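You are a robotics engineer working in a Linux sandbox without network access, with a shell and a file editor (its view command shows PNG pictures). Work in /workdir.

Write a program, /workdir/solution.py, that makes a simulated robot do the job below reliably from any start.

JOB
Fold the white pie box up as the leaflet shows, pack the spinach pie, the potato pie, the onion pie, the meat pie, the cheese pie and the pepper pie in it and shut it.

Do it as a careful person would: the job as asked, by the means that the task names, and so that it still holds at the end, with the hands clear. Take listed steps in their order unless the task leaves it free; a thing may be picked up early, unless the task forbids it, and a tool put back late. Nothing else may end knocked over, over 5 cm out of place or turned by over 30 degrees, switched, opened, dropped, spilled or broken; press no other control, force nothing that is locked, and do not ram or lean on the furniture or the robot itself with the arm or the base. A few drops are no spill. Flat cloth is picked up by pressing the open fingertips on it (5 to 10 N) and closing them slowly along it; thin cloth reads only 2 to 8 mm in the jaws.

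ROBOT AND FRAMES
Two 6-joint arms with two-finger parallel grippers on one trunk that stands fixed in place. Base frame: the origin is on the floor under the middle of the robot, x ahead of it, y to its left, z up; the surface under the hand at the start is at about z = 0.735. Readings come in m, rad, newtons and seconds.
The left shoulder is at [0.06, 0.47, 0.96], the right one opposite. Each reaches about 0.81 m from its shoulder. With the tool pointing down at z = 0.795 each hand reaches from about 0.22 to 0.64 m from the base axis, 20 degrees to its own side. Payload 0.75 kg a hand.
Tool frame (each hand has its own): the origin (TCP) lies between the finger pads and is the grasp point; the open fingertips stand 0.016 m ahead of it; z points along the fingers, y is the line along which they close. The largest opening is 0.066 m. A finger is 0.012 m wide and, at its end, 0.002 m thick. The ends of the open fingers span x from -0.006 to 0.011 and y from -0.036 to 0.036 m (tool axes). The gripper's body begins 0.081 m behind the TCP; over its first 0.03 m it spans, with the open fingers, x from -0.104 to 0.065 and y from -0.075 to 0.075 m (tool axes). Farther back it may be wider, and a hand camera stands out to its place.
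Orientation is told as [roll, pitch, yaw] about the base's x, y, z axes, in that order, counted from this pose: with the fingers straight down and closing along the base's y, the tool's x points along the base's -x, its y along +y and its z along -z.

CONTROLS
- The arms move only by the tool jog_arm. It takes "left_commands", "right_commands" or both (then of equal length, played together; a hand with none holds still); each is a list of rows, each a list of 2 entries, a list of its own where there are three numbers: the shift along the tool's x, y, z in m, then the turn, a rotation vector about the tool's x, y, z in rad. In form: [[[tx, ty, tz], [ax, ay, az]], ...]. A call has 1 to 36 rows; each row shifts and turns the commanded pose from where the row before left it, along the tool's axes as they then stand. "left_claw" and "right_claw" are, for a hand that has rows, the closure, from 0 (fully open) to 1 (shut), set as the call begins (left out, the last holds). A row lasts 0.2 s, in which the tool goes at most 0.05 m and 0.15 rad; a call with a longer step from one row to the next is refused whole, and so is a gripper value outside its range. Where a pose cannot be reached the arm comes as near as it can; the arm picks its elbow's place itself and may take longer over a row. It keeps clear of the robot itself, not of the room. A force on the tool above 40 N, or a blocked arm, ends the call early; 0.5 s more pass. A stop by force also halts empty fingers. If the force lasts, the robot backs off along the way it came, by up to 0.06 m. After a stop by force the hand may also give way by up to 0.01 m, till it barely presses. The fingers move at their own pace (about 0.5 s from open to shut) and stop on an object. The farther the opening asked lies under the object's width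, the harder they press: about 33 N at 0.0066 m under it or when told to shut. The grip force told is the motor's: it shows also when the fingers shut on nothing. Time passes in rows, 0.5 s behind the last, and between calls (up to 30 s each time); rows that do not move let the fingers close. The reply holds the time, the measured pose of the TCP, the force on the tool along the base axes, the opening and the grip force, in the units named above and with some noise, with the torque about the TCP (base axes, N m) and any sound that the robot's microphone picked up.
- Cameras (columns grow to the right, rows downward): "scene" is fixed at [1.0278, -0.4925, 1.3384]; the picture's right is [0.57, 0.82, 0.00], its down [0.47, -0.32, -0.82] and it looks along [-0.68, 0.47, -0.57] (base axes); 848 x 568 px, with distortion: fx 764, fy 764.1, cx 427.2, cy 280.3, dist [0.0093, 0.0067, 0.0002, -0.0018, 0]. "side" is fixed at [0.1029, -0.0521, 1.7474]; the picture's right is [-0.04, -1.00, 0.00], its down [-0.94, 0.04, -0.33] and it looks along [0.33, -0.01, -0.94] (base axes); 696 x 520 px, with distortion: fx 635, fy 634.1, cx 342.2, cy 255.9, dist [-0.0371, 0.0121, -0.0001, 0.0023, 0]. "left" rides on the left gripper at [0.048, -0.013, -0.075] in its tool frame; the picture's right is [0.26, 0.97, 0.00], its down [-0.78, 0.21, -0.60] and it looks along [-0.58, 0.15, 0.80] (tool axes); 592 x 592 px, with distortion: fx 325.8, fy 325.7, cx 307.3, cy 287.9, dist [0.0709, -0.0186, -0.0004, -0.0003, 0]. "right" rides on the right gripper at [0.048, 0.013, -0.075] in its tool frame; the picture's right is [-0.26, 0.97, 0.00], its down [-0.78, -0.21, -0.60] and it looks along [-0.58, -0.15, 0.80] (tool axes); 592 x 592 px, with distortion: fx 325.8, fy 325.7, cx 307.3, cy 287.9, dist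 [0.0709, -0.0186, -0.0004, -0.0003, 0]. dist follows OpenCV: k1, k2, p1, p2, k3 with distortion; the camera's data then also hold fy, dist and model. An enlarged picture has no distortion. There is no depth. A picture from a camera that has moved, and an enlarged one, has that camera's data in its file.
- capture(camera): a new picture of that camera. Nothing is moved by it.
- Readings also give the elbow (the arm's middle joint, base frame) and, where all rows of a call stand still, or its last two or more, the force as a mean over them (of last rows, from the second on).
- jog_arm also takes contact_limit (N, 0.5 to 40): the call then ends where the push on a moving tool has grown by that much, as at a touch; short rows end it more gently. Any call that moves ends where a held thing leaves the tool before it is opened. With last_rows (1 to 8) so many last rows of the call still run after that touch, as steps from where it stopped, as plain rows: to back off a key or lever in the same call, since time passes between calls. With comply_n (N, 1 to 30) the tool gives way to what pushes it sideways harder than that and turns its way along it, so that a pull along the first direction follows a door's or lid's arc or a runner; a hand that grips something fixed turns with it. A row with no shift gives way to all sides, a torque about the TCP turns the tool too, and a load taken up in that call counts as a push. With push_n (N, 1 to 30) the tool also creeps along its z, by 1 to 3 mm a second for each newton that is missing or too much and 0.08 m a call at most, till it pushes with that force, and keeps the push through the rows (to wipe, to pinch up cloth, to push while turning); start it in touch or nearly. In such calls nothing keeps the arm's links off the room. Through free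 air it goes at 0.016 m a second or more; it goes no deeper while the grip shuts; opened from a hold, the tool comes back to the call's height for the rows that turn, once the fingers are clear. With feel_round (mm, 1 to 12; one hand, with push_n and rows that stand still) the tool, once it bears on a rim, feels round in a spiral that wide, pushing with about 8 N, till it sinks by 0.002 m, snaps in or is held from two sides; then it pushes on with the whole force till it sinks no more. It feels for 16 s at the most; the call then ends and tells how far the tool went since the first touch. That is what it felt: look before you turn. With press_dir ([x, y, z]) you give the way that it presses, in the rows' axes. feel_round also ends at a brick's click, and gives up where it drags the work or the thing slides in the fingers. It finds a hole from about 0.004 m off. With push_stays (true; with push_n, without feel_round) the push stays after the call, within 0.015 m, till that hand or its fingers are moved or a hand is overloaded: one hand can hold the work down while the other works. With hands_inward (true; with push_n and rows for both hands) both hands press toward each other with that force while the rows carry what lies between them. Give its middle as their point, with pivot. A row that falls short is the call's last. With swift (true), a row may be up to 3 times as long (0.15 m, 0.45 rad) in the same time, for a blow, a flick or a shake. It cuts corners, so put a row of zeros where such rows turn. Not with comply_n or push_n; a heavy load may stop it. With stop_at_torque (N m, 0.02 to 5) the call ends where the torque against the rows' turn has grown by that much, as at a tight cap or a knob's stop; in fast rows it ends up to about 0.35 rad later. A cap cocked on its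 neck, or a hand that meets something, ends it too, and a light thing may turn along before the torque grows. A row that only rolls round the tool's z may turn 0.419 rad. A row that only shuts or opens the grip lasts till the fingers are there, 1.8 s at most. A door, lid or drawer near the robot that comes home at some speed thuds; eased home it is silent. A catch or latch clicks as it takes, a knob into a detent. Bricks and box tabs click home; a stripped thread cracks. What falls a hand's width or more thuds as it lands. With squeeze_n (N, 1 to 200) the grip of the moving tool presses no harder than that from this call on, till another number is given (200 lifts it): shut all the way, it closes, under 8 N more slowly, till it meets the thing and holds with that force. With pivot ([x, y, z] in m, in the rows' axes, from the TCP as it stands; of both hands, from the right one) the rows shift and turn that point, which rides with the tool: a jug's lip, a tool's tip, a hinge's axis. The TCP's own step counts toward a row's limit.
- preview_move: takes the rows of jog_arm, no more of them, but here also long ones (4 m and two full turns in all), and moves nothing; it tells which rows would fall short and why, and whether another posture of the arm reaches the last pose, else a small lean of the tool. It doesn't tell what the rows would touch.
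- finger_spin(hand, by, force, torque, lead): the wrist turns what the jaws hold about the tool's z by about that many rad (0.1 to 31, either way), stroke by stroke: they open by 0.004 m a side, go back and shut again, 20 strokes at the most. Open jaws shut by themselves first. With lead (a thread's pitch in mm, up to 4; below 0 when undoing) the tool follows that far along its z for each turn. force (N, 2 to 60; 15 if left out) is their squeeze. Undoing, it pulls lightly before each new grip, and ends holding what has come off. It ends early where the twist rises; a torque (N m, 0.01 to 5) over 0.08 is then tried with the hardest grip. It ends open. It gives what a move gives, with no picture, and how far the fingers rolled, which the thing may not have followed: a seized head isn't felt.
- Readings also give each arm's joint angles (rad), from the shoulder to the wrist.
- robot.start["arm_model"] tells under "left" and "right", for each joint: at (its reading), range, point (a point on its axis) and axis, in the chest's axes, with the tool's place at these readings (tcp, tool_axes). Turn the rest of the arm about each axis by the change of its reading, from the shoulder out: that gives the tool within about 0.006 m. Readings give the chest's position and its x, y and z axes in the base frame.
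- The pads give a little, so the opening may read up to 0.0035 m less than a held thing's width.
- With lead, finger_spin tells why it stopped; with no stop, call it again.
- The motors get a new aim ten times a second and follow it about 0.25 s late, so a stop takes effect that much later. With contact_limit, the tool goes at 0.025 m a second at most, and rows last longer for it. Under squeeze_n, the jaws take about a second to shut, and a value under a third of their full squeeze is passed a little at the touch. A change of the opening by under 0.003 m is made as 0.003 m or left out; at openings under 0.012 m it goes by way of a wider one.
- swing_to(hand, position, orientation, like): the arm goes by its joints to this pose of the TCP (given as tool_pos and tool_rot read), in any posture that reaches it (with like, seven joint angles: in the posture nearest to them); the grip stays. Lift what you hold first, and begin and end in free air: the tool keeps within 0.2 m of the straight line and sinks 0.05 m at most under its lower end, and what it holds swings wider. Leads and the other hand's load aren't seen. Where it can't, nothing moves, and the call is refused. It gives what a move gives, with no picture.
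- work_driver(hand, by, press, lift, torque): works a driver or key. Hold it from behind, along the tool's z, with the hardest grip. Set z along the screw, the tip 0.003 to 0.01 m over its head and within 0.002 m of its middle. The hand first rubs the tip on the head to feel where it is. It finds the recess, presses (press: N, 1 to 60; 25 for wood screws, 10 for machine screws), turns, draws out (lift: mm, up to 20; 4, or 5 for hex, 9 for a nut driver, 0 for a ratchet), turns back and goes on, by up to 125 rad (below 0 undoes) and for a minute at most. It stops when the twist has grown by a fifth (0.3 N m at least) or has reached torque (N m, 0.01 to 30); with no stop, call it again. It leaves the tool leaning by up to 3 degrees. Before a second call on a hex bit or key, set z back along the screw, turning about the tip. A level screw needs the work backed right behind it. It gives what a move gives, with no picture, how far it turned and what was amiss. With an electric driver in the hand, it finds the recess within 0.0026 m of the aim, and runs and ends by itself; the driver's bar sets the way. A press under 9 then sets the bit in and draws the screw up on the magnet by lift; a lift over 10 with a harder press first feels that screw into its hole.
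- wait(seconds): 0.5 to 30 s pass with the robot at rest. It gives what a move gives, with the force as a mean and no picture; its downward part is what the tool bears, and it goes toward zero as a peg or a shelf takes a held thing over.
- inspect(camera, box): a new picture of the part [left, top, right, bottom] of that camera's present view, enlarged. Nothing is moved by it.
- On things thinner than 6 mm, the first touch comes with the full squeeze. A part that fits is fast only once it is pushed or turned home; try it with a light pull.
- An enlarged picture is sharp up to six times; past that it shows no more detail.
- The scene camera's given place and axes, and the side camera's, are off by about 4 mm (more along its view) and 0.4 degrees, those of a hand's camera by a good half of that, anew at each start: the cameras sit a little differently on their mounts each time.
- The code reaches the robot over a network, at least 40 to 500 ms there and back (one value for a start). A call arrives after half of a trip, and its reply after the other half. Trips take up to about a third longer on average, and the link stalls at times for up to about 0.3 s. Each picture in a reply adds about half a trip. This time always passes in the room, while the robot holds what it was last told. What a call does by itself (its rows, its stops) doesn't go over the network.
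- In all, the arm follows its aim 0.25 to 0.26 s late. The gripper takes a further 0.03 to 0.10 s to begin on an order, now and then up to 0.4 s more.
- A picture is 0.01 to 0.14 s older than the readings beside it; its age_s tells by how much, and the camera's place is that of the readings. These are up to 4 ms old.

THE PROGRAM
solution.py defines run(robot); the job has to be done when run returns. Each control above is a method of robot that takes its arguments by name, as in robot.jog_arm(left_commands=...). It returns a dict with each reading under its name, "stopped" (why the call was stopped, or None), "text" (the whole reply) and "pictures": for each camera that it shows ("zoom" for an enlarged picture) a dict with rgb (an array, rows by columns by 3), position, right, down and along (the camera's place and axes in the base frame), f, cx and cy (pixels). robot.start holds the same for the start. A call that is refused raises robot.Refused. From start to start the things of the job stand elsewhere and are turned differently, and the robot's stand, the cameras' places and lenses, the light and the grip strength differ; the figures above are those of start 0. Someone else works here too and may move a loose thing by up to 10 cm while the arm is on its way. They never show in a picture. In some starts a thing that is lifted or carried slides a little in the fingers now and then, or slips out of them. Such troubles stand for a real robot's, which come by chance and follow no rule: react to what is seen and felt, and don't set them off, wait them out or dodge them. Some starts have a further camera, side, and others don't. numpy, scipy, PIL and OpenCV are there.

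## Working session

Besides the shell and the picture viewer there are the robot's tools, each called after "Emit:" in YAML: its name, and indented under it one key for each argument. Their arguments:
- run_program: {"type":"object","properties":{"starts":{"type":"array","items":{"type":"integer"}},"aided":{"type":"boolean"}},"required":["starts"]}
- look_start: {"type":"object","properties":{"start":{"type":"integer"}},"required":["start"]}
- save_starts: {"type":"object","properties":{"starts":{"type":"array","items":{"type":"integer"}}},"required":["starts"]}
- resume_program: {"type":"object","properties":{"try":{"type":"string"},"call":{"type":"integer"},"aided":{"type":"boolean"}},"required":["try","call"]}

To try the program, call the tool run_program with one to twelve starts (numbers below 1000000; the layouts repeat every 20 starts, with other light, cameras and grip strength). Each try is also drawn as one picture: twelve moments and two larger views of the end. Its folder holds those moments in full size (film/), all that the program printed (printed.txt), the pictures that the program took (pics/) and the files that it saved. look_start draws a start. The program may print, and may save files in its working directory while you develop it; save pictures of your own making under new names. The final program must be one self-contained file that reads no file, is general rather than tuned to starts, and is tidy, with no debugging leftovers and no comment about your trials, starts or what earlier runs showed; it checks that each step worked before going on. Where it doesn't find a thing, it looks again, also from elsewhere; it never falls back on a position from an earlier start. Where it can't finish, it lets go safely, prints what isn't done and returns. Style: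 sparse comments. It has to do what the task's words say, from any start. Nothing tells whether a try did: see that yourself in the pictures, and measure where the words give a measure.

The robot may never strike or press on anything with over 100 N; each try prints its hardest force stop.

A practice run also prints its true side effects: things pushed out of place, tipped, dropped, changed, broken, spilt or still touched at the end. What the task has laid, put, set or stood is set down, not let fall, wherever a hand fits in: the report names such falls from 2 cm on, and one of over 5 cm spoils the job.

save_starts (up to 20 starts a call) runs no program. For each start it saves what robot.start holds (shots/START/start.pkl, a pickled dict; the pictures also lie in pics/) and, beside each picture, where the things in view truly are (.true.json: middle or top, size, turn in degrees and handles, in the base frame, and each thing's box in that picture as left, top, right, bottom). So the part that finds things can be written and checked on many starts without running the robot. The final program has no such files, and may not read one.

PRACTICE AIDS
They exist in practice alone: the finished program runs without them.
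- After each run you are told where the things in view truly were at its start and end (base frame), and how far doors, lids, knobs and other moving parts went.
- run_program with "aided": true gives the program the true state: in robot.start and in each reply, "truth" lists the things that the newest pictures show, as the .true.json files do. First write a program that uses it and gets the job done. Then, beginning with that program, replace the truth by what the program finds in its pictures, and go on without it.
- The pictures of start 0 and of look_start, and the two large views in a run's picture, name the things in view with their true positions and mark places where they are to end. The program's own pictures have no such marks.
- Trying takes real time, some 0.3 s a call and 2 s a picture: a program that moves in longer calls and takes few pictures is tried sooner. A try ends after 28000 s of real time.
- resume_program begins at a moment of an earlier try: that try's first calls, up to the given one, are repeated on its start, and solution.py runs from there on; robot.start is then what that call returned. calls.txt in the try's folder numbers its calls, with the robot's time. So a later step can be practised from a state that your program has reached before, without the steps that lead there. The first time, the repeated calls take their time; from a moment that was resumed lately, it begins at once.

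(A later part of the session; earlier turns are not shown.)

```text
truly, at the start (base frame, m): white pie box middle [0.461, 0.099, 0.736], turned -17.0 degrees; spinach pie middle [0.37, -0.204, 0.75], turned -95.0 degrees; white pie box inside top [0.461, 0.101, 0.738], turned -17.0 degrees; potato pie middle [0.45, -0.204, 0.75], turned -86.0 degrees; onion pie middle [0.53, -0.203, 0.75], turned -77.0 degrees; meat pie middle [0.374, -0.285, 0.75], turned -95.0 degrees; cheese pie middle [0.454, -0.284, 0.75], turned -86.0 degrees; pepper pie middle [0.534, -0.283, 0.75], turned -77.0 degrees; white pie box left front ear middle [0.318, 0.017, 0.736], turned to 0.0 degrees (shut 90.0, open 0.0); white pie box left side middle [0.352, 0.132, 0.736], turned to 0.0 degrees (shut 90.0, open 0.0); white pie box front wall middle [0.427, -0.014, 0.736], turned to -0.0 degrees (shut 90.0, open 0.0); white pie box wall top middle [0.419, -0.038, 0.736], turned to 0.0 degrees (shut 90.0, open 0.0); white pie box inner wall middle [0.412, -0.061, 0.736], turned to 0.0 degrees (shut 90.0, open 0.0); white pie box left back ear middle [0.386, 0.245, 0.736], turned to 0.0 degrees (shut 90.0, open 0.0); white pie box back wall middle [0.495, 0.213, 0.736], turned to -0.0 degrees (shut 90.0, open 0.0); bowl grommet middle [0.387, -0.4, 0.755], turned -90.0 degrees
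truly, at the end (base frame, m): white pie box middle [0.385, 0.001, 0.736], turned 1.0 degrees; spinach pie middle [0.349, 0.055, 0.749], turned -90.0 degrees; white pie box inside top [0.385, 0.003, 0.738], turned 1.0 degrees; potato pie middle [0.42, 0.054, 0.749], turned -91.0 degrees; onion pie middle [0.35, -0.003, 0.749], turned -86.0 degrees; meat pie middle [0.418, -0.003, 0.749], turned -89.0 degrees; cheese pie middle [0.421, -0.055, 0.749], turned -90.0 degrees; pepper pie middle [0.35, -0.06, 0.749], turned -88.0 degrees; bowl grommet middle [0.387, -0.4, 0.755], turned -90.0 degrees; brass shaft sleeve middle [0.382, -0.48, 0.775], turned -90.0 degrees; pierced wind cover middle [0.482, -0.405, 0.77], turned -90.0 degrees; baking tray middle [0.454, -0.244, 0.739], turned -89.0 degrees; clay pipe bowl middle [0.462, -0.505, 0.772], turned -90.0 degrees; white pie box wall top middle [0.387, -0.093, 0.78], turned to 79.9 degrees (shut 90.0, open 0.0); white pie box left front ear middle [0.322, -0.094, 0.758], turned to 89.5 degrees (shut 90.0, open 0.0); white pie box front wall middle [0.387, -0.096, 0.758], turned to 89.4 degrees (shut 90.0, open 0.0)
truly, parts that move: white pie box left front ear turns from 90 (shut) to 0 (open) degrees: 0 at the start, -8.3 to 149 on the way, 89.5 at the end; white pie box left side turns from 90 (shut) to 0 (open) degrees: 0 at the start, 0 to 140 on the way, 89.5 at the end; white pie box front wall turns from 90 (shut) to 0 (open) degrees: -0 at the start, -0 to 91.5 on the way, 89.4 at the end; white pie box wall top turns from 90 (shut) to 0 (open) degrees: 0 at the start, 0 to 87.4 on the way, 79.9 at the end; white pie box inner wall turns from 90 (shut) to 0 (open) degrees: 0 at the start, 0 to 110.2 on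 the way, 99 at the end; white pie box left back ear turns from 90 (shut) to 0 (open) degrees: 0 at the start, -1.5 to 161 on the way, 91.1 at the end; white pie box back wall turns from 90 (shut) to 0 (open) degrees: -0 at the start, -2.9 to 90.7 on the way, 87.1 at the end; white pie box left lid wing turns from 90 (shut) to 0 (open) degrees: 0 at the start, 0 to 172 on the way, 97 at the end
DONE

start 110: the program ran to its end; ended at 1192 s after 564 calls; force stops 0; side effects: none; picture: runs/096_start110/film.png
truly, at the start (base frame, m): white pie box middle [0.447, 0.036, 0.736], turned 16.0 degrees; spinach pie middle [0.331, -0.232, 0.75], turned -100.0 degrees; white pie box inside top [0.447, 0.038, 0.738], turned 16.0 degrees; potato pie middle [0.411, -0.239, 0.75], turned -91.0 degrees; onion pie middle [0.491, -0.245, 0.75], turned -82.0 degrees; meat pie middle [0.329, -0.312, 0.75], turned -100.0 degrees; cheese pie middle [0.408, -0.319, 0.75], turned -91.0 degrees; pepper pie middle [0.488, -0.325, 0.75], turned -82.0 degrees; white pie box left side middle [0.339, 0.004, 0.736], turned to 0.0 degrees (shut 90.0, open 0.0); white pie box left front ear middle [0.373, -0.111, 0.736], turned to -0.0 degrees (shut 90.0, open 0.0); white pie box left back ear middle [0.306, 0.117, 0.736], turned to 0.0 degrees (shut 90.0, open 0.0); pierced wind cover middle [0.432, -0.455, 0.77], turned -90.0 degrees; bowl grommet middle [0.337, -0.45, 0.755], turned -90.0 degrees; brass shaft sleeve middle [0.332, -0.53, 0.775], turned -90.0 degrees; white pie box front wall middle [0.481, -0.077, 0.736], turned to -0.0 degrees (shut 90.0, open 0.0); baking tray middle [0.411, -0.279, 0.739], turned -94.0 degrees
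truly, at the end (base frame, m): white pie box middle [0.383, -0.009, 0.736], turned -1.0 degrees; spinach pie middle [0.35, 0.046, 0.749], turned -91.0 degrees; white pie box inside top [0.383, -0.008, 0.738], turned -1.0 degrees; potato pie middle [0.42, 0.042, 0.749], turned -97.0 degrees; onion pie middle [0.348, -0.013, 0.749], turned -93.0 degrees; meat pie middle [0.418, -0.014, 0.749], turned -92.0 degrees; cheese pie middle [0.415, -0.066, 0.749], turned -96.0 degrees; pepper pie middle [0.346, -0.068, 0.749], turned -91.0 degrees; bowl grommet middle [0.337, -0.45, 0.755], turned -90.0 degrees; baking tray middle [0.411, -0.279, 0.739], turned -94.0 degrees; pierced wind cover middle [0.432, -0.455, 0.77], turned -90.0 degrees; brass shaft sleeve middle [0.332, -0.53, 0.775], turned -90.0 degrees; white pie box wall top middle [0.381, -0.103, 0.78], turned to 80.5 degrees (shut 90.0, open 0.0); white pie box left front ear middle [0.317, -0.102, 0.758], turned to 89.5 degrees (shut 90.0, open 0.0); white pie box front wall middle [0.381, -0.106, 0.758], turned to 89.4 degrees (shut 90.0, open 0.0); white pie box lid flap middle [0.381, -0.095, 0.768], turned to 88.0 degrees (shut 90.0, open 0.0)
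truly, parts that move: white pie box left side turns from 90 (shut) to 0 (open) degrees: 0 at the start, 0 to 140 on the way, 89.5 at the end; white pie box left front ear turns from 90 (shut) to 0 (open) degrees: -0 at the start, -8.2 to 150.2 on the way, 89.5 at the end; white pie box left back ear turns from 90 (shut) to 0 (open) degrees: 0 at the start, -1.5 to 161.5 on the way, 91.6 at the end; white pie box front wall turns from 90 (shut) to 0 (open) degrees: -0 at the start, -1.2 to 91.6 on the way, 89.4 at the end; white pie box back wall turns from 90 (shut) to 0 (open) degrees: -0 at the start, -3.6 to 90.8 on the way, 87.1 at the end; white pie box left lid wing turns from 90 (shut) to 0 (open) degrees: 0 at the start, 0 to 172 on the way, 99.3 at the end; white pie box lid turns from 90 (shut) to 0 (open) degrees: 0 at the start, -3.4 to 92.3 on the way, 91.1 at the end; white pie box right back ear turns from 90 (shut) to 0 (open) degrees: 0 at the start, -1.2 to 168.5 on the way, 94.7 at the end
DONE

start 112: the program ran to its end; ended at 997 s after 561 calls; force stops 0; side effects: none; picture: runs/096_start112/film.png
truly, at the start (base frame, m): white pie box middle [0.427, 0.042, 0.736], turned -21.0 degrees; spinach pie middle [0.407, -0.245, 0.75], turned -100.0 degrees; white pie box inside top [0.428, 0.044, 0.738], turned -21.0 degrees; potato pie middle [0.486, -0.251, 0.75], turned -91.0 degrees; onion pie middle [0.566, -0.257, 0.75], turned -82.0 degrees; meat pie middle [0.405, -0.326, 0.75], turned -100.0 degrees; cheese pie middle [0.485, -0.331, 0.75], turned -91.0 degrees; pepper pie middle [0.564, -0.336, 0.75], turned -82.0 degrees; white pie box left side middle [0.322, 0.082, 0.736], turned to 0.0 degrees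 (shut 90.0, open 0.0); white pie box left front ear middle [0.279, -0.03, 0.736], turned to 0.0 degrees (shut 90.0, open 0.0); pierced wind cover middle [0.432, -0.455, 0.77], turned -90.0 degrees; white pie box front wall middle [0.385, -0.068, 0.736], turned to -0.0 degrees (shut 90.0, open 0.0); white pie box wall top middle [0.377, -0.092, 0.736], turned to 0.0 degrees (shut 90.0, open 0.0); white pie box left back ear middle [0.364, 0.192, 0.736], turned to 0.0 degrees (shut 90.0, open 0.0); white pie box back wall middle [0.469, 0.153, 0.736], turned to -0.0 degrees (shut 90.0, open 0.0); white pie box inner wall middle [0.368, -0.114, 0.736], turned to 0.0 degrees (shut 90.0, open 0.0)
truly, at the end (base frame, m): white pie box middle [0.391, -0.006, 0.736], turned 0.0 degrees; spinach pie middle [0.348, 0.052, 0.749], turned -151.0 degrees; white pie box inside top [0.391, -0.004, 0.738], turned 0.0 degrees; potato pie middle [0.424, 0.047, 0.749], turned -93.0 degrees; onion pie middle [0.349, -0.009, 0.749], turned -30.0 degrees; meat pie middle [0.425, -0.009, 0.749], turned -94.0 degrees; cheese pie middle [0.427, -0.059, 0.749], turned -95.0 degrees; pepper pie middle [0.356, -0.063, 0.749], turned -1.0 degrees; bowl grommet middle [0.337, -0.45, 0.755], turned -90.0 degrees; pierced wind cover middle [0.432, -0.455, 0.77], turned -90.0 degrees; brass shaft sleeve middle [0.332, -0.53, 0.775], turned -90.0 degrees; baking tray middle [0.487, -0.291, 0.739], turned -94.0 degrees; white pie box wall top middle [0.391, -0.1, 0.78], turned to 80.5 degrees (shut 90.0, open 0.0); clay pipe bowl middle [0.412, -0.555, 0.772], turned -90.0 degrees; white pie box left front ear middle [0.326, -0.099, 0.758], turned to 89.5 degrees (shut 90.0, open 0.0); white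 pie box front wall middle [0.391, -0.103, 0.758], turned to 89.4 degrees (shut 90.0, open 0.0)
truly, parts that move: white pie box left side turns from 90 (shut) to 0 (open) degrees: 0 at the start, 0 to 140.6 on the way, 89.4 at the end; white pie box left front ear turns from 90 (shut) to 0 (open) degrees: 0 at the start, -9.5 to 144.1 on the way, 89.5 at the end; white pie box front wall turns from 90 (shut) to 0 (open) degrees: -0 at the start, -1.7 to 91.2 on the way, 89.4 at the end; white pie box wall top turns from 90 (shut) to 0 (open) degrees: 0 at the start, 0 to 97.5 on the way, 80.5 at the end; white pie box left back ear turns from 90 (shut) to 0 (open) degrees: 0 at the start, -1.5 to 160.8 on the way, 92.9 at the end; white pie box back wall turns from 90 (shut) to 0 (open) degrees: -0 at the start, -3.6 to 90.7 on the way, 38.2 at the end; white pie box inner wall turns from 90 (shut) to 0 (open) degrees: 0 at the start, 0 to 110.1 on the way, 98.4 at the end; white pie box right side turns from 90 (shut) to 0 (open) degrees: 0 at the start, 0 to 140.3 on the way, 89.5 at the end
DONE

start 116: the program ran to its end; ended at 1151 s after 691 calls; force stops 0; side effects: none; picture: runs/096_start116/film.png
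truly, at the start (base frame, m): white pie box middle [0.497, 0.028, 0.736], turned -12.0 degrees; spinach pie middle [0.359, -0.248, 0.75], turned -96.0 degrees; white pie box inside top [0.498, 0.03, 0.738], turned -12.0 degrees; potato pie middle [0.439, -0.25, 0.75], turned -87.0 degrees; onion pie middle [0.519, -0.251, 0.75], turned -78.0 degrees; meat pie middle [0.361, -0.329, 0.75], turned -96.0 degrees; cheese pie middle [0.441, -0.329, 0.75], turned -87.0 degrees; pepper pie middle [0.521, -0.33, 0.75], turned -78.0 degrees; pierced wind cover middle [0.432, -0.455, 0.77], turned -90.0 degrees; baking tray middle [0.442, -0.289, 0.739], turned -90.0 degrees; bowl grommet middle [0.337, -0.45, 0.755], turned -90.0 degrees; brass shaft sleeve middle [0.332, -0.53, 0.775], turned -90.0 degrees; white pie box left front ear middle [0.361, -0.066, 0.736], turned to 0.0 degrees (shut 90.0, open 0.0); clay pipe bowl middle [0.412, -0.555, 0.772], turned -90.0 degrees; white pie box left side middle [0.387, 0.052, 0.736], turned to 0.0 degrees (shut 90.0, open 0.0); ash plate middle [0.542, -0.535, 0.751], turned -90.0 degrees
truly, at the end (base frame, m): white pie box middle [0.385, -0.012, 0.736], turned 1.0 degrees; spinach pie middle [0.349, 0.053, 0.749], turned -81.0 degrees; white pie box inside top [0.384, -0.01, 0.738], turned 1.0 degrees; potato pie middle [0.413, 0.064, 0.749], turned -124.0 degrees; onion pie middle [0.351, -0.002, 0.749], turned -78.0 degrees; meat pie middle [0.415, 0.005, 0.749], turned -88.0 degrees; cheese pie middle [0.419, -0.047, 0.749], turned -93.0 degrees; pepper pie middle [0.354, -0.049, 0.749], turned -104.0 degrees; bowl grommet middle [0.337, -0.45, 0.755], turned -90.0 degrees; baking tray middle [0.442, -0.29, 0.739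], turned -90.0 degrees; pierced wind cover middle [0.432, -0.455, 0.77], turned -90.0 degrees; brass shaft sleeve middle [0.332, -0.53, 0.775], turned -90.0 degrees; white pie box wall top middle [0.386, -0.135, 0.774], turned to 41.6 degrees (shut 90.0, open 0.0); white pie box lid flap middle [0.384, 0.076, 0.95], turned to -6.6 degrees (shut 90.0, open 0.0); white pie box inner wall middle [0.386, -0.114, 0.784], turned to 66.4 degrees (shut 90.0, open 0.0); white pie box lid middle [0.383, 0.101, 0.844], turned to 78.5 degrees (shut 90.0, open 0.0)
truly, parts that move: white pie box left front ear turns from 90 (shut) to 0 (open) degrees: 0 at the start, -8.1 to 150.6 on the way, 84.8 at the end; white pie box left side turns from 90 (shut) to 0 (open) degrees: 0 at the start, 0 to 139.9 on the way, 76.7 at the end; white pie box front wall turns from 90 (shut) to 0 (open) degrees: -0 at the start, -1.4 to 91.8 on the way, 52 at the end; white pie box wall top turns from 90 (shut) to 0 (open) degrees: 0 at the start, 0 to 79.5 on the way, 41.6 at the end; white pie box inner wall turns from 90 (shut) to 0 (open) degrees: 0 at the start, 0 to 122.2 on the way, 66.4 at the end; white pie box left back ear turns from 90 (shut) to 0 (open) degrees: 0 at the start, -0.6 to 159.6 on the way, 135.2 at the end; white pie box back wall turns from 90 (shut) to 0 (open) degrees: -0 at the start, -2.6 to 90.7 on the way, 15.8 at the end; white pie box left lid wing turns from 90 (shut) to 0 (open) degrees: 0 at the start, 0 to 170.9 on the way, 96.6 at the end
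STOP 8 the lid does not stay down

start 119: the program ran to its end; ended at 1278 s after 624 calls; force stops 0; side effects: spinach pie broken; onion pie broken; picture: runs/096_start119/film.png
truly, at the start (base frame, m): white pie box middle [0.389, 0.064, 0.736], turned 6.0 degrees; spinach pie middle [0.385, -0.241, 0.75], turned -100.0 degrees; white pie box inside top [0.388, 0.066, 0.738], turned 6.0 degrees; potato pie middle [0.464, -0.247, 0.75], turned -91.0 degrees; onion pie middle [0.544, -0.253, 0.75], turned -82.0 degrees; meat pie middle [0.383, -0.322, 0.75], turned -100.0 degrees; cheese pie middle [0.463, -0.327, 0.75], turned -91.0 degrees; pepper pie middle [0.542, -0.333, 0.75], turned -82.0 degrees; white pie box left side middle [0.276, 0.052, 0.736], turned to 0.0 degrees (shut 90.0, open 0.0); white pie box front wall middle [0.401, -0.054, 0.736], turned to -0.0 degrees (shut 90.0, open 0.0); white pie box left front ear middle [0.289, -0.068, 0.736], turned to -0.0 degrees (shut 90.0, open 0.0); white pie box wall top middle [0.404, -0.079, 0.736], turned to 0.0 degrees (shut 90.0, open 0.0); white pie box inner wall middle [0.406, -0.103, 0.736], turned to 0.0 degrees (shut 90.0, open 0.0); white pie box right side middle [0.501, 0.076, 0.736], turned to 0.0 degrees (shut 90.0, open 0.0); white pie box back wall middle [0.376, 0.181, 0.736], turned to -0.0 degrees (shut 90.0, open 0.0); white pie box left back ear middle [0.264, 0.169, 0.736], turned to 0.0 degrees (shut 90.0, open 0.0)
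truly, at the end (base frame, m): white pie box middle [0.39, -0.006, 0.736], turned -1.0 degrees; spinach pie middle [0.354, 0.047, 0.749], turned -91.0 degrees; white pie box inside top [0.39, -0.005, 0.738], turned -1.0 degrees; potato pie middle [0.429, 0.049, 0.749], turned -96.0 degrees; onion pie middle [0.347, -0.011, 0.749], turned -33.0 degrees; meat pie middle [0.424, -0.007, 0.749], turned -91.0 degrees; cheese pie middle [0.423, -0.061, 0.749], turned -91.0 degrees; pepper pie middle [0.351, -0.064, 0.749], turned -92.0 degrees; bowl grommet middle [0.337, -0.45, 0.755], turned -90.0 degrees; pierced wind cover middle [0.432, -0.455, 0.77], turned -90.0 degrees; baking tray middle [0.465, -0.288, 0.739], turned -94.0 degrees; brass shaft sleeve middle [0.332, -0.53, 0.775], turned -90.0 degrees; white pie box wall top middle [0.389, -0.1, 0.78], turned to 80.5 degrees (shut 90.0, open 0.0); white pie box left front ear middle [0.324, -0.099, 0.758], turned to 89.5 degrees (shut 90.0, open 0.0); clay pipe bowl middle [0.412, -0.555, 0.772], turned -90.0 degrees; white pie box front wall middle [0.388, -0.103, 0.758], turned to 89.4 degrees (shut 90.0, open 0.0)
truly, parts that move: white pie box left side turns from 90 (shut) to 0 (open) degrees: 0 at the start, 0 to 140.8 on the way, 89.4 at the end; white pie box front wall turns from 90 (shut) to 0 (open) degrees: -0 at the start, -1.2 to 91.4 on the way, 89.4 at the end; white pie box left front ear turns from 90 (shut) to 0 (open) degrees: -0 at the start, -9.9 to 148.5 on the way, 89.5 at the end; white pie box wall top turns from 90 (shut) to 0 (open) degrees: 0 at the start, -0.6 to 92.6 on the way, 80.5 at the end; white pie box inner wall turns from 90 (shut) to 0 (open) degrees: 0 at the start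, 0 to 110.5 on the way, 98.4 at the end; white pie box right side turns from 90 (shut) to 0 (open) degrees: 0 at the start, 0 to 141.3 on the way, 89.5 at the end; white pie box back wall turns from 90 (shut) to 0 (open) degrees: -0 at the start, -2.7 to 90.7 on the way, 38.3 at the end; white pie box left back ear turns from 90 (shut) to 0 (open) degrees: 0 at the start, -0.6 to 159.2 on the way, 92.7 at the end
DONE

start 105: the program ran to its end; ended at 968 s after 559 calls; force stops 0; side effects: cheese pie broken; picture: runs/096_start105/film.png
truly, at the start (base frame, m): white pie box middle [0.354, -0.029, 0.736], turned -10.0 degrees; spinach pie middle [0.272, -0.287, 0.75], turned -95.0 degrees; white pie box inside top [0.354, -0.027, 0.738], turned -10.0 degrees; potato pie middle [0.352, -0.286, 0.75], turned -86.0 degrees; onion pie middle [0.432, -0.285, 0.75], turned -77.0 degrees; meat pie middle [0.277, -0.367, 0.75], turned -95.0 degrees; cheese pie middle [0.357, -0.366, 0.75], turned -86.0 degrees; pepper pie middle [0.437, -0.365, 0.75], turned -77.0 degrees; white pie box left side middle [0.243, -0.009, 0.736], turned to 0.0 degrees (shut 90.0, open 0.0); white pie box left front ear middle [0.222, -0.127, 0.736], turned to 0.0 degrees (shut 90.0, open 0.0); white pie box front wall middle [0.333, -0.145, 0.736], turned to -0.0 degrees (shut 90.0, open 0.0); white pie box wall top middle [0.329, -0.17, 0.736], turned to 0.0 degrees (shut 90.0, open 0.0); white pie box inner wall middle [0.324, -0.194, 0.736], turned to 0.0 degrees (shut 90.0, open 0.0); white pie box left back ear middle [0.264, 0.107, 0.736], turned to 0.0 degrees (shut 90.0, open 0.0); white pie box back wall middle [0.375, 0.087, 0.736], turned to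 -0.0 degrees (shut 90.0, open 0.0); white pie box right side middle [0.465, -0.049, 0.736], turned to 0.0 degrees (shut 90.0, open 0.0)
truly, at the end (base frame, m): white pie box middle [0.388, -0.005, 0.736], turned 0.0 degrees; spinach pie middle [0.344, 0.055, 0.749], turned -150.0 degrees; white pie box inside top [0.388, -0.003, 0.738], turned 0.0 degrees; potato pie middle [0.422, 0.049, 0.749], turned -91.0 degrees; onion pie middle [0.344, -0.011, 0.749], turned -27.0 degrees; meat pie middle [0.422, -0.008, 0.749], turned -90.0 degrees; cheese pie middle [0.421, -0.058, 0.749], turned -91.0 degrees; pepper pie middle [0.35, -0.064, 0.749], turned -2.0 degrees; baking tray middle [0.356, -0.326, 0.739], turned -89.0 degrees; pierced wind cover middle [0.382, -0.505, 0.77], turned -90.0 degrees; bowl grommet middle [0.287, -0.5, 0.755], turned -90.0 degrees; white pie box wall top middle [0.388, -0.098, 0.78], turned to 81.9 degrees (shut 90.0, open 0.0); white pie box left front ear middle [0.323, -0.098, 0.758], turned to 89.5 degrees (shut 90.0, open 0.0); white pie box front wall middle [0.388, -0.102, 0.758], turned to 89.4 degrees (shut 90.0, open 0.0); white pie box inner wall middle [0.388, -0.094, 0.759], turned to 97.0 degrees (shut 90.0, open 0.0); white pie box lid flap middle [0.388, -0.09, 0.757], turned to 86.7 degrees (shut 90.0, open 0.0)
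truly, parts that move: white pie box left side turns from 90 (shut) to 0 (open) degrees: 0 at the start, 0 to 141.1 on the way, 89.5 at the end; white pie box left front ear turns from 90 (shut) to 0 (open) degrees: 0 at the start, -10.6 to 145.7 on the way, 89.5 at the end; white pie box front wall turns from 90 (shut) to 0 (open) degrees: -0 at the start, -1.7 to 91.2 on the way, 89.4 at the end; white pie box wall top turns from 90 (shut) to 0 (open) degrees: 0 at the start, 0 to 97.6 on the way, 81.9 at the end; white pie box inner wall turns from 90 (shut) to 0 (open) degrees: 0 at the start, 0 to 109.8 on the way, 97 at the end; white pie box left back ear turns from 90 (shut) to 0 (open) degrees: 0 at the start, -0.6 to 158.4 on the way, 91.9 at the end; white pie box back wall turns from 90 (shut) to 0 (open) degrees: -0 at the start, -2.7 to 90.7 on the way, 37.7 at the end; white pie box right side turns from 90 (shut) to 0 (open) degrees: 0 at the start, 0 to 140.9 on the way, 88.7 at the end
DONE
```

```bash
cd /workdir; for s in 51 108 119 105 25 73 77 101 103 110 112 116; do echo == $s; awk '/^STAGE 7/{p=1} /^STAGE 8/{p=0} p' runs/096_start$s/log.txt | grep -E "gripped|STOPPED|TROUBLE|down|close" | awk '/close/{n=$6; next} {print n, $0}' | sed 's/stopped in //; s/(right hand): the held thing left the tool.*/LEFT/' | cut -c1-110 | awk '/down/{printf " -> %s\n", $5; next} {printf "%s ; ", $0}'; done
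```

```text
== 51
spi(0.73 STOPPED row 14 LEFT ; spi(0.73 gripped 0.042 2.2 [-0.67  0.51 -1.17] ;  -> 0.0418
pot(0.65 STOPPED row 14 LEFT ; pot(0.65 gripped 0.0423 2.2 [ 2.04  1.76 -0.19] ;  -> 0.042
oni(0.88 gripped 0.0438 1.9 [ 1.08  1.75 -0.  ] ;  -> 0.0438
mea(0.82 STOPPED row 14 LEFT ; mea(0.82 gripped 0.0386 0.7 [ 1.47  1.28 -2.12] ; mea(0.82 TROUBLE the right hand got no hold of a pie ; mea(0.70 STOPPED row 14 LEFT ; mea(0.70 gripped 0.0383 0.9 [ 2.23  0.81 -0.42] ;  -> 0.0383
che(0.85 gripped 0.0389 3.8 [-0.22  0.54 -1.2 ] ;  -> 0.0389
pep(0.89 STOPPED row 14 LEFT ; pep(0.89 gripped 0.0383 0.9 [-0.4   0.74 -0.37] ;  -> 0.0383
== 108
spi(0.71 STOPPED row 14 LEFT ; spi(0.71 gripped 0.0408 3.0 [ 1.77  3.9  -0.05] ;  -> 0.0406
pot(0.61 gripped 0.0426 2.3 [ 1.34  1.24 -0.17] ;  -> 0.0426
oni(0.70 STOPPED row 14 LEFT ; oni(0.70 gripped 0.0422 3.2 [0.59 2.47 0.14] ;  -> 0.0421
mea(0.85 gripped 0.0387 2.1 [2.6  2.93 0.34] ;  -> 0.0387
che(0.82 STOPPED row 14 LEFT ; che(0.82 gripped 0.0382 1.6 [ 2.74  1.56 -0.56] ;  -> 0.0382
pep(0.79 STOPPED row 14 LEFT ; pep(0.79 gripped 0.0384 1.7 [ 2.09  1.87 -0.65] ;  -> 0.0382
== 119
spi(0.73 STOPPED row 14 LEFT ; spi(0.73 gripped 0.0417 0.7 [ 0.29  4.45 -0.23] ; spi(0.73 TROUBLE the right hand got no hold of a pie ; spi(0.67 STOPPED row 12 LEFT ; spi(0.67 gripped 0.0415 0.9 [ 0.21  2.61 -0.01] ;  -> 0.0415
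pot(0.65 STOPPED row 14 LEFT ; pot(0.65 gripped 0.0421 2.5 [ 1.71 -0.32  1.5 ] ;  -> 0.0421
oni(0.91 STOPPED row 14 LEFT ; oni(0.91 gripped 0.042 1.6 [1.9  1.91 0.89] ; oni(0.91 TROUBLE the pie slipped out of the right hand ; oni(0.81 STOPPED row 6 LEFT ; oni(0.81 gripped 0.0416 0.8 [-4.06 -0.22 -1.54] ;  -> 0.0416
spi(0.00 TROUBLE a pie is not where it was ; mea(0.96 STOPPED row 14 LEFT ; mea(0.96 gripped 0.038 2.7 [ 0.84 -0.37  1.  ] ;  -> 0.038
che(0.80 gripped 0.039 1.7 [1.92 0.87 1.19] ;  -> 0.039
pep(0.81 gripped 0.039 1.9 [ 0.96 -0.48 -0.03] ;  -> 0.039
== 105
spi(0.74 gripped 0.0425 2.1 [ 0.27 -1.91 -0.55] ;  -> 0.0421
pot(0.65 STOPPED row 14 LEFT ; pot(0.65 gripped 0.0425 2.3 [ 2.34 -0.2   0.73] ;  -> 0.0425
oni(0.91 STOPPED row 14 LEFT ; oni(0.91 gripped 0.0403 2.1 [-1.61  1.15 -0.98] ;  -> 0.0418
mea(0.88 STOPPED row 14 LEFT ; mea(0.88 gripped 0.0389 2.4 [ 0.76  0.73 -1.35] ;  -> 0.0385
che(0.90 STOPPED row 14 LEFT ; che(0.90 gripped 0.0378 1.0 [-0.7  -1.19  0.87] ;  -> 0.0382
pep(0.89 gripped 0.0389 2.4 [-0.38 -1.52 -1.15] ;  -> 0.0392
== 25
spi(0.93 STOPPED row 8 LEFT ; spi(0.93 gripped 0.042 1.3 [-1.15  2.6  -0.29] ;  -> 0.0418
pot(0.51 gripped 0.0422 2.6 [1.83 0.71 0.61] ;  -> 0.0422
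oni(0.92 STOPPED row 14 LEFT ; oni(0.92 gripped 0.042 2.1 [1.8 1.8 0.4] ;  -> 0.042
mea(0.82 gripped 0.0389 2.1 [-3.4  -0.18  0.37] ;  -> 0.0389
che(0.91 STOPPED row 14 LEFT ; che(0.91 STOPPED row 1 LEFT ; che(0.91 gripped 0.0382 2.6 [ 0.8  -0.49  1.06] ;  -> 0.0384
pep(0.90 STOPPED row 14 LEFT ; pep(0.90 gripped 0.0382 1.1 [0.43 1.74 0.55] ;  -> 0.0382
== 73
spi(0.73 gripped 0.0441 1.6 [-0.76  2.08  0.78] ;  -> 0.0441
spi(0.52 gripped 0.0431 3.0 [3.63 0.53 2.31] ;  -> 0.0431
spi(0.06 TROUBLE a pie is not where it was ; oni(0.85 gripped 0.0441 2.3 [0.16 0.5  0.6 ] ;  -> 0.0441
mea(0.77 gripped 0.0391 2.7 [0.29 2.03 1.14] ;  -> 0.0393
che(0.79 gripped 0.0391 2.5 [ 1.39 -0.36  1.98] ;  -> 0.0391
pep(0.92 STOPPED row 14 LEFT ; pep(0.92 STOPPED row 1 LEFT ; pep(0.92 STOPPED row 1 LEFT ; pep(0.92 STOPPED row 1 LEFT ; pep(0.92 STOPPED row 1 LEFT ; pep(0.92 gripped 0.0388 1.3 [ 0.87 -2.77  1.34] ;  -> 0.039
== 77
spi(0.73 gripped 0.0425 1.3 [-1.82  0.19 -1.7 ] ;  -> 0.0425
spi(0.04 TROUBLE a pie is not where it was ; pot(0.68 gripped 0.0425 2.1 [-1.51 -0.95 -1.07] ;  -> 0.0425
oni(0.95 gripped 0.0427 1.7 [1.47 1.05 0.6 ] ;  -> 0.0427
mea(0.81 STOPPED row 14 LEFT ; mea(0.81 gripped 0.0382 3.0 [3.83 1.78 0.32] ;  -> 0.0382
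che(0.91 gripped 0.0389 2.2 [-1.06  0.62 -0.1 ] ;  -> 0.0389
pep(0.91 gripped 0.0384 3.1 [-0.44 -0.62 -2.18] ;  -> 0.0384
== 101
spi(0.73 STOPPED row 14 LEFT ; spi(0.73 gripped 0.0424 4.0 [-2.31 -2.78  2.93] ;  -> 0.0424
pot(0.63 STOPPED row 14 LEFT ; pot(0.63 gripped 0.0421 3.4 [2.2  1.32 0.41] ;  -> 0.0421
oni(0.70 gripped 0.0424 3.0 [ 0.93  1.78 -0.59] ;  -> 0.0424
mea(0.76 gripped 0.0393 2.6 [-1.81 -0.86  1.11] ;  -> 0.0393
che(0.78 gripped 0.0393 2.8 [ 1.15 -1.3   0.26] ;  -> 0.0393
pep(0.82 gripped 0.0393 2.2 [ 0.99  1.22 -1.04] ;  -> 0.0393
== 103
spi(0.66 gripped 0.0432 2.3 [1.27 1.04 0.22] ;  -> 0.0432
pot(0.68 gripped 0.0424 2.5 [1.11 1.25 0.79] ;  -> 0.0424
oni(0.77 STOPPED row 14 LEFT ; oni(0.77 gripped 0.042 1.9 [2.55 2.47 0.75] ;  -> 0.042
mea(0.73 STOPPED row 9 LEFT ; mea(0.73 gripped 0.0388 3.1 [ 1.57  1.56 -0.46] ;  -> 0.0388
che(0.86 gripped 0.0392 2.0 [0.13 0.63 0.65] ;  -> 0.0392
pep(0.82 STOPPED row 14 LEFT ; pep(0.82 gripped 0.0376 3.3 [-1.29  1.21 -1.1 ] ;  -> 0.0376
== 110
spi(0.62 gripped 0.0454 1.0 [ 0.76 -0.72 -0.36] ;  -> 0.0446
pot(0.58 gripped 0.0436 2.3 [2.06 0.93 0.32] ;  -> 0.0436
oni(0.83 gripped 0.0432 1.8 [ 0.35  1.43 -0.9 ] ;  -> 0.0432
mea(0.73 STOPPED row 14 LEFT ; mea(0.73 gripped 0.0382 1.3 [2.78 2.83 0.03] ;  -> 0.0382
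che(0.79 gripped 0.0392 2.2 [ 2.42  1.97 -0.33] ;  -> 0.0392
pep(0.79 gripped 0.0385 1.2 [ 0.25  0.86 -0.39] ;  -> 0.0392
== 112
spi(0.72 STOPPED row 9 LEFT ; spi(0.72 gripped 0.0418 1.9 [ 0.39  4.   -0.11] ;  -> 0.0418
pot(0.60 STOPPED row 14 LEFT ; pot(0.60 gripped 0.0422 3.1 [-1.18  0.25 -0.64] ;  -> 0.0422
oni(0.92 STOPPED row 11 LEFT ; oni(0.92 gripped 0.0418 1.3 [0.6  0.16 0.39] ;  -> 0.0418
mea(0.95 gripped 0.0385 3.1 [-1.37  0.46  0.52] ;  -> 0.0385
che(0.92 gripped 0.0392 2.9 [ 0.03 -1.27 -0.21] ;  -> 0.0392
pep(0.91 gripped 0.0389 1.7 [-0.36  0.09  1.43] ;  -> 0.0389
== 116
spi(0.75 gripped 0.0428 1.8 [0.85 1.16 0.32] ;  -> 0.0428
pot(0.65 STOPPED row 14 LEFT ; pot(0.65 gripped 0.042 1.9 [-0.6   1.74 -0.49] ;  -> 0.042
oni(0.84 gripped 0.0428 1.9 [ 0.89 -0.38  0.05] ;  -> 0.0424
mea(0.89 STOPPED row 14 LEFT ; mea(0.89 gripped 0.0384 1.3 [ 1.15  1.5  -0.  ] ;  -> 0.0384
che(0.92 gripped 0.0384 2.0 [ 0.25 -0.18 -0.19] ;  -> 0.0384
pep(0.89 gripped 0.0388 2.7 [-0.37  0.09 -1.54] ;  -> 0.0388
```

```bash
cd /workdir && python3 sm.py 096 2>&1 | cut -c1-220 | grep -v "left the tool"
```

```text
== 96_start101 ['CHECKPOINT 9 545 t 956']
  off [ 5. -4.  0.] share [0.87 0.9  0.93] grips [42, 42, 42, 39, 39, 39] left 7 x= right 6 x cal [0.41
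   pinch ['0.0081'] push ['8'] flat []
   @ 532 lid 82
   @ 540 off
   ['STATE x=394 y=-6 yaw=0 front=90 top=80 inner=100 back=89 lid=94 lip=88 side+=89 ear+=90 heel+=96 wing+=97 side-=92 ear-=90 heel-=93 wing-=94']
== 96_start103 ['CHECKPOINT 9 552 t 1144']
  off [-5. -5.  0.] share [0.78 0.89 0.92] grips [43, 42, 42, 39, 39, 38] left 7 x= right 7 x cal [0.24
   pinch ['0.0084'] push ['8'] flat []
   @ 539 lid 82
   @ 547 off
   ['STATE x=393 y=-7 yaw=-1 front=89 top=80 inner=100 back=89 lid=94 lip=88 side+=92 ear+=90 heel+=97 wing+=100 side-=91 ear-=90 heel-=95 wing-=95']
== 96_start105 ['CHECKPOINT 9 558 t 963']
  off [ 4. -3.  0.] share [0.78  0.89  0.935] grips [42, 42, 40, 39, 38, 39] left 7 x= right 7 x cal [0.22
   pinch ['0.0083'] push ['8'] flat []
   @ 545 lid 82
   @ 553 off
   ['STATE x=392 y=-8 yaw=-0 front=90 top=80 inner=100 back=89 lid=92 lip=88 side+=90 ear+=90 heel+=97 wing+=97 side-=90 ear-=90 heel-=93 wing-=94']
== 96_start108 ['CHECKPOINT 9 569 t 1021']
  off [ 5. -6. -1.] share [0.77  0.828 0.89 ] grips [41, 43, 42, 39, 38, 38] left 7 x= right 6 x cal [0.13
   TROUBLE the lid does not stay down
   pinch ['0.0083'] push ['8'] flat []
   @ 533 lid 82
   @ 541 off
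   @ 564 off
   ['STATE x=389 y=-4 yaw=0 front=87 top=80 inner=100 back=89 lid=92 lip=88 side+=93 ear+=90 heel+=97 wing+=97 side-=93 ear-=90 heel-=95 wing-=96']
== 96_start110 ['CHECKPOINT 9 563 t 1186']
  off [10. -1.  0.] share [0.75 0.78 0.92] grips [45, 44, 43, 38, 39, 38] left 7 x= right 7 x cal [0.3 
   TROUBLE the lid does not stay down
   pinch ['0.0083'] push ['8'] flat []
   @ 527 lid 82
   @ 535 off
   @ 558 off
   ['STATE x=392 y=-13 yaw=-1 pitch=2 front=91 top=80 inner=100 back=86 lid=94 lip=88 side+=94 ear+=90 heel+=96 wing+=99 side-=92 ear-=90 heel-=95 wing-=100']
== 96_start112 ['CHECKPOINT 9 560 t 988']
  off [-3.  1.  1.] share [0.67  0.816 0.85 ] grips [42, 42, 42, 38, 39, 39] left 7 x= right 7 x cal [0.3 
   look 203 l 867 0.84 CHG x=1 y=0 yaw=0 top=-5 ERR x=-5 y=-0 yaw=1 top=-10 inner=4
   look 560 r 1023 0.67 CHG x=0 y=4 yaw=1 side+=5 side-=4 ERR x=-3 y=1 yaw=0
   pinch ['0.0081'] push ['8'] flat []
   @ 545 lid 82
   @ 553 off
   ['STATE x=389 y=-5 yaw=0 front=88 top=80 inner=100 back=89 lid=93 lip=88 side+=94 ear+=90 heel+=96 wing+=96 side-=91 ear-=90 heel-=95 wing-=91']
== 96_start116 ['CHECKPOINT 8 530 t 862']
  off [ 3. -1.  0.] share [0.48  0.678 0.915] grips [43, 42, 43, 38, 38, 39] left 7 x= right 6 x cal [0.45
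   look 566 r 748 0.64 CHG x=1 y=27 yaw=0 front=-32 lid=7 side+=-4 ERR x=2 y=6 yaw=-2 front=-31 lid=45
   look 572 r 1137 0.48 CHG x=0 y=0 yaw=0 ERR x=2 y=8 yaw=-1 front=-30 lid=43
   TROUBLE the box is not to be seen as it should be
   look 582 l 1086 0.65 CHG x=1 y=1 yaw=-0 lid=-77 side+=4 ERR x=3 y=21 yaw=-0 back=34 lid=-32
   look 590 r 952 0.71 CHG x=2 y=2 yaw=0 ERR x=4 y=8 yaw=0 front=-31 lid=-33 lip=55
   TROUBLE the right hand got no hold of the front
   look 613 l 1039 0.72 CHG x=-3 y=10 yaw=0 ERR x=3 y=20 yaw=0 back=32 lid=-32 lip=53 heel+=5
   look 620 r 800 0.50 CHG x=0 y=12 yaw=-0 front=14 back=4 lid=-11 lip=-20 side+=22 heel-=-13 ERR x=3 y=29 yaw=-0 back=54 lid=-51 lip=-8 heel-=-10
   TROUBLE the box is not to be seen as it should be
   look 635 l 1049 0.70 CHG x=0 y=-5 yaw=0 front=4 back=-16 lid=5 ERR x=3 y=15 yaw=0 back=25 lid=-26 lip=39
   look 642 r 613 0.61 CHG x=0 y=3 yaw=-0 back=-9 lid=6 lip=-5 heel+=15 wing+=4 ERR x=3 y=13 yaw=-0 back=20 lid=-17 lip=35 heel+=20 heel-=5
   look 653 r 966 0.69 CHG x=-2 y=-1 yaw=1 front=6 back=-12 lid=-19 lip=14 wing+=15 heel-=16 ERR x=5 y=7 yaw=-1 front=-20 lip=49 heel-=20
   look 660 r 623 0.75 CHG x=-1 y=-5 yaw=-0 front=8 back=-20 lid=19 heel+=-5 heel-=-4 wing-=-14 ERR x=2 y=-1 yaw=0 front=-11 lid=-12 lip=48 wing+=16 wing-=-12
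   look 687 r 782 0.59 CHG x=-2 y=-3 yaw=0 front=-16 back=-21 lid=-5 side+=-20 ERR x=2 y=-32 yaw=-2 front=10 lid=7 side-=10
   TROUBLE the lid does not stay down
   pinch ['0.0084'] push ['8', '15', '21', '27', '33'] flat []
   @ 551 lid 82
   @ 559 off
   @ 672 lid 82
   @ 680 off
   ['STATE x=391 y=-10 yaw=-1 front=91 top=80 inner=100 back=38 lip=70 side+=88 ear+=90 heel+=93 wing+=96 side-=90 ear-=90 heel-=93 wing-=96']
== 96_start119 ['CHECKPOINT 9 623 t 1273']
  off [ 0. -4.  0.] share [0.82 0.84 0.92] grips [42, 42, 42, 42, 42, 38, 39, 39] left 7 x= right 7 x cal [0.28
   TROUBLE the right hand got no hold of a pie
   TROUBLE the pie slipped out of the right hand
   TROUBLE a pie is not where it was
   pinch ['0.0083'] push ['8'] flat []
   @ 610 lid 82
   @ 618 off
   ['STATE x=390 y=-10 yaw=-1 front=89 top=80 inner=100 back=91 lid=90 lip=88 side+=89 ear+=90 heel+=96 wing+=98 side-=92 ear-=90 heel-=94 wing-=98']
== 096_start25 ['CHECKPOINT 9 566 t 985']
  off [ 5. -2.  0.] share [0.67 0.84 0.91] grips [42, 42, 42, 39, 38, 38] left 7 x= right 7 x cal [0.43
   look 95 r 839 0.67 CHG x=-0 y=0 yaw=0 ERR x=7 y=-3 yaw=0
   pinch ['0.0082'] push ['8', '15'] flat []
   @ 552 lid 82
   @ 561 off
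   ['STATE x=395 y=-5 yaw=0 front=89 top=80 inner=100 back=89 lid=92 lip=88 side+=93 ear+=90 heel+=96 wing+=97 side-=90 ear-=90 heel-=96 wing-=94']
== 096_start51 ['CHECKPOINT 9 573 t 960']
  off [-7. -2.  0.] share [0.91  0.936 0.96 ] grips [42, 42, 44, 39, 38, 39, 38] left 7 x= right 7 x cal [0.38
   TROUBLE the right hand got no hold of a pie
   pinch ['0.0081'] push ['8'] flat []
   @ 560 lid 82
   @ 568 off
   ['STATE x=393 y=-10 yaw=-0 front=90 top=80 inner=100 back=89 lid=92 lip=88 side+=89 ear+=90 heel+=95 wing+=97 side-=91 ear-=90 heel-=93 wing-=94']
== 096_start73 ['CHECKPOINT 9 625 t 1198']
  off [-2. -5.  0.] share [0.75  0.843 0.91 ] grips [44, 43, 44, 39, 39, 39] left 7 x= right 6 x cal [0.21
   TROUBLE the card slipped out of the right hand
   TROUBLE a pie is not where it was
   TROUBLE the lid does not stay down
   pinch ['0.0084'] push ['8'] flat []
   @ 589 lid 82
   @ 597 off
   @ 620 off
   ['STATE x=390 y=-14 yaw=-2 front=89 top=80 inner=100 back=88 lid=93 lip=88 side+=92 ear+=90 heel+=95 wing+=99 side-=93 ear-=90 heel-=96 wing-=95']
== 096_start77 ['CHECKPOINT 9 561 t 1102']
  off [ 0. -6.  0.] share [0.75  0.827 0.865] grips [42, 42, 43, 38, 39, 38] left 7 x= right 7 x cal [0.36
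   TROUBLE a pie is not where it was
   pinch ['0.0082'] push ['8', '15', '21'] flat []
   @ 548 lid 82
   @ 556 off
   ['STATE x=391 y=-15 yaw=-1 front=88 top=80 inner=100 back=89 lid=91 lip=88 side+=94 ear+=90 heel+=94 wing+=98 side-=93 ear-=90 heel-=94 wing-=95']
```

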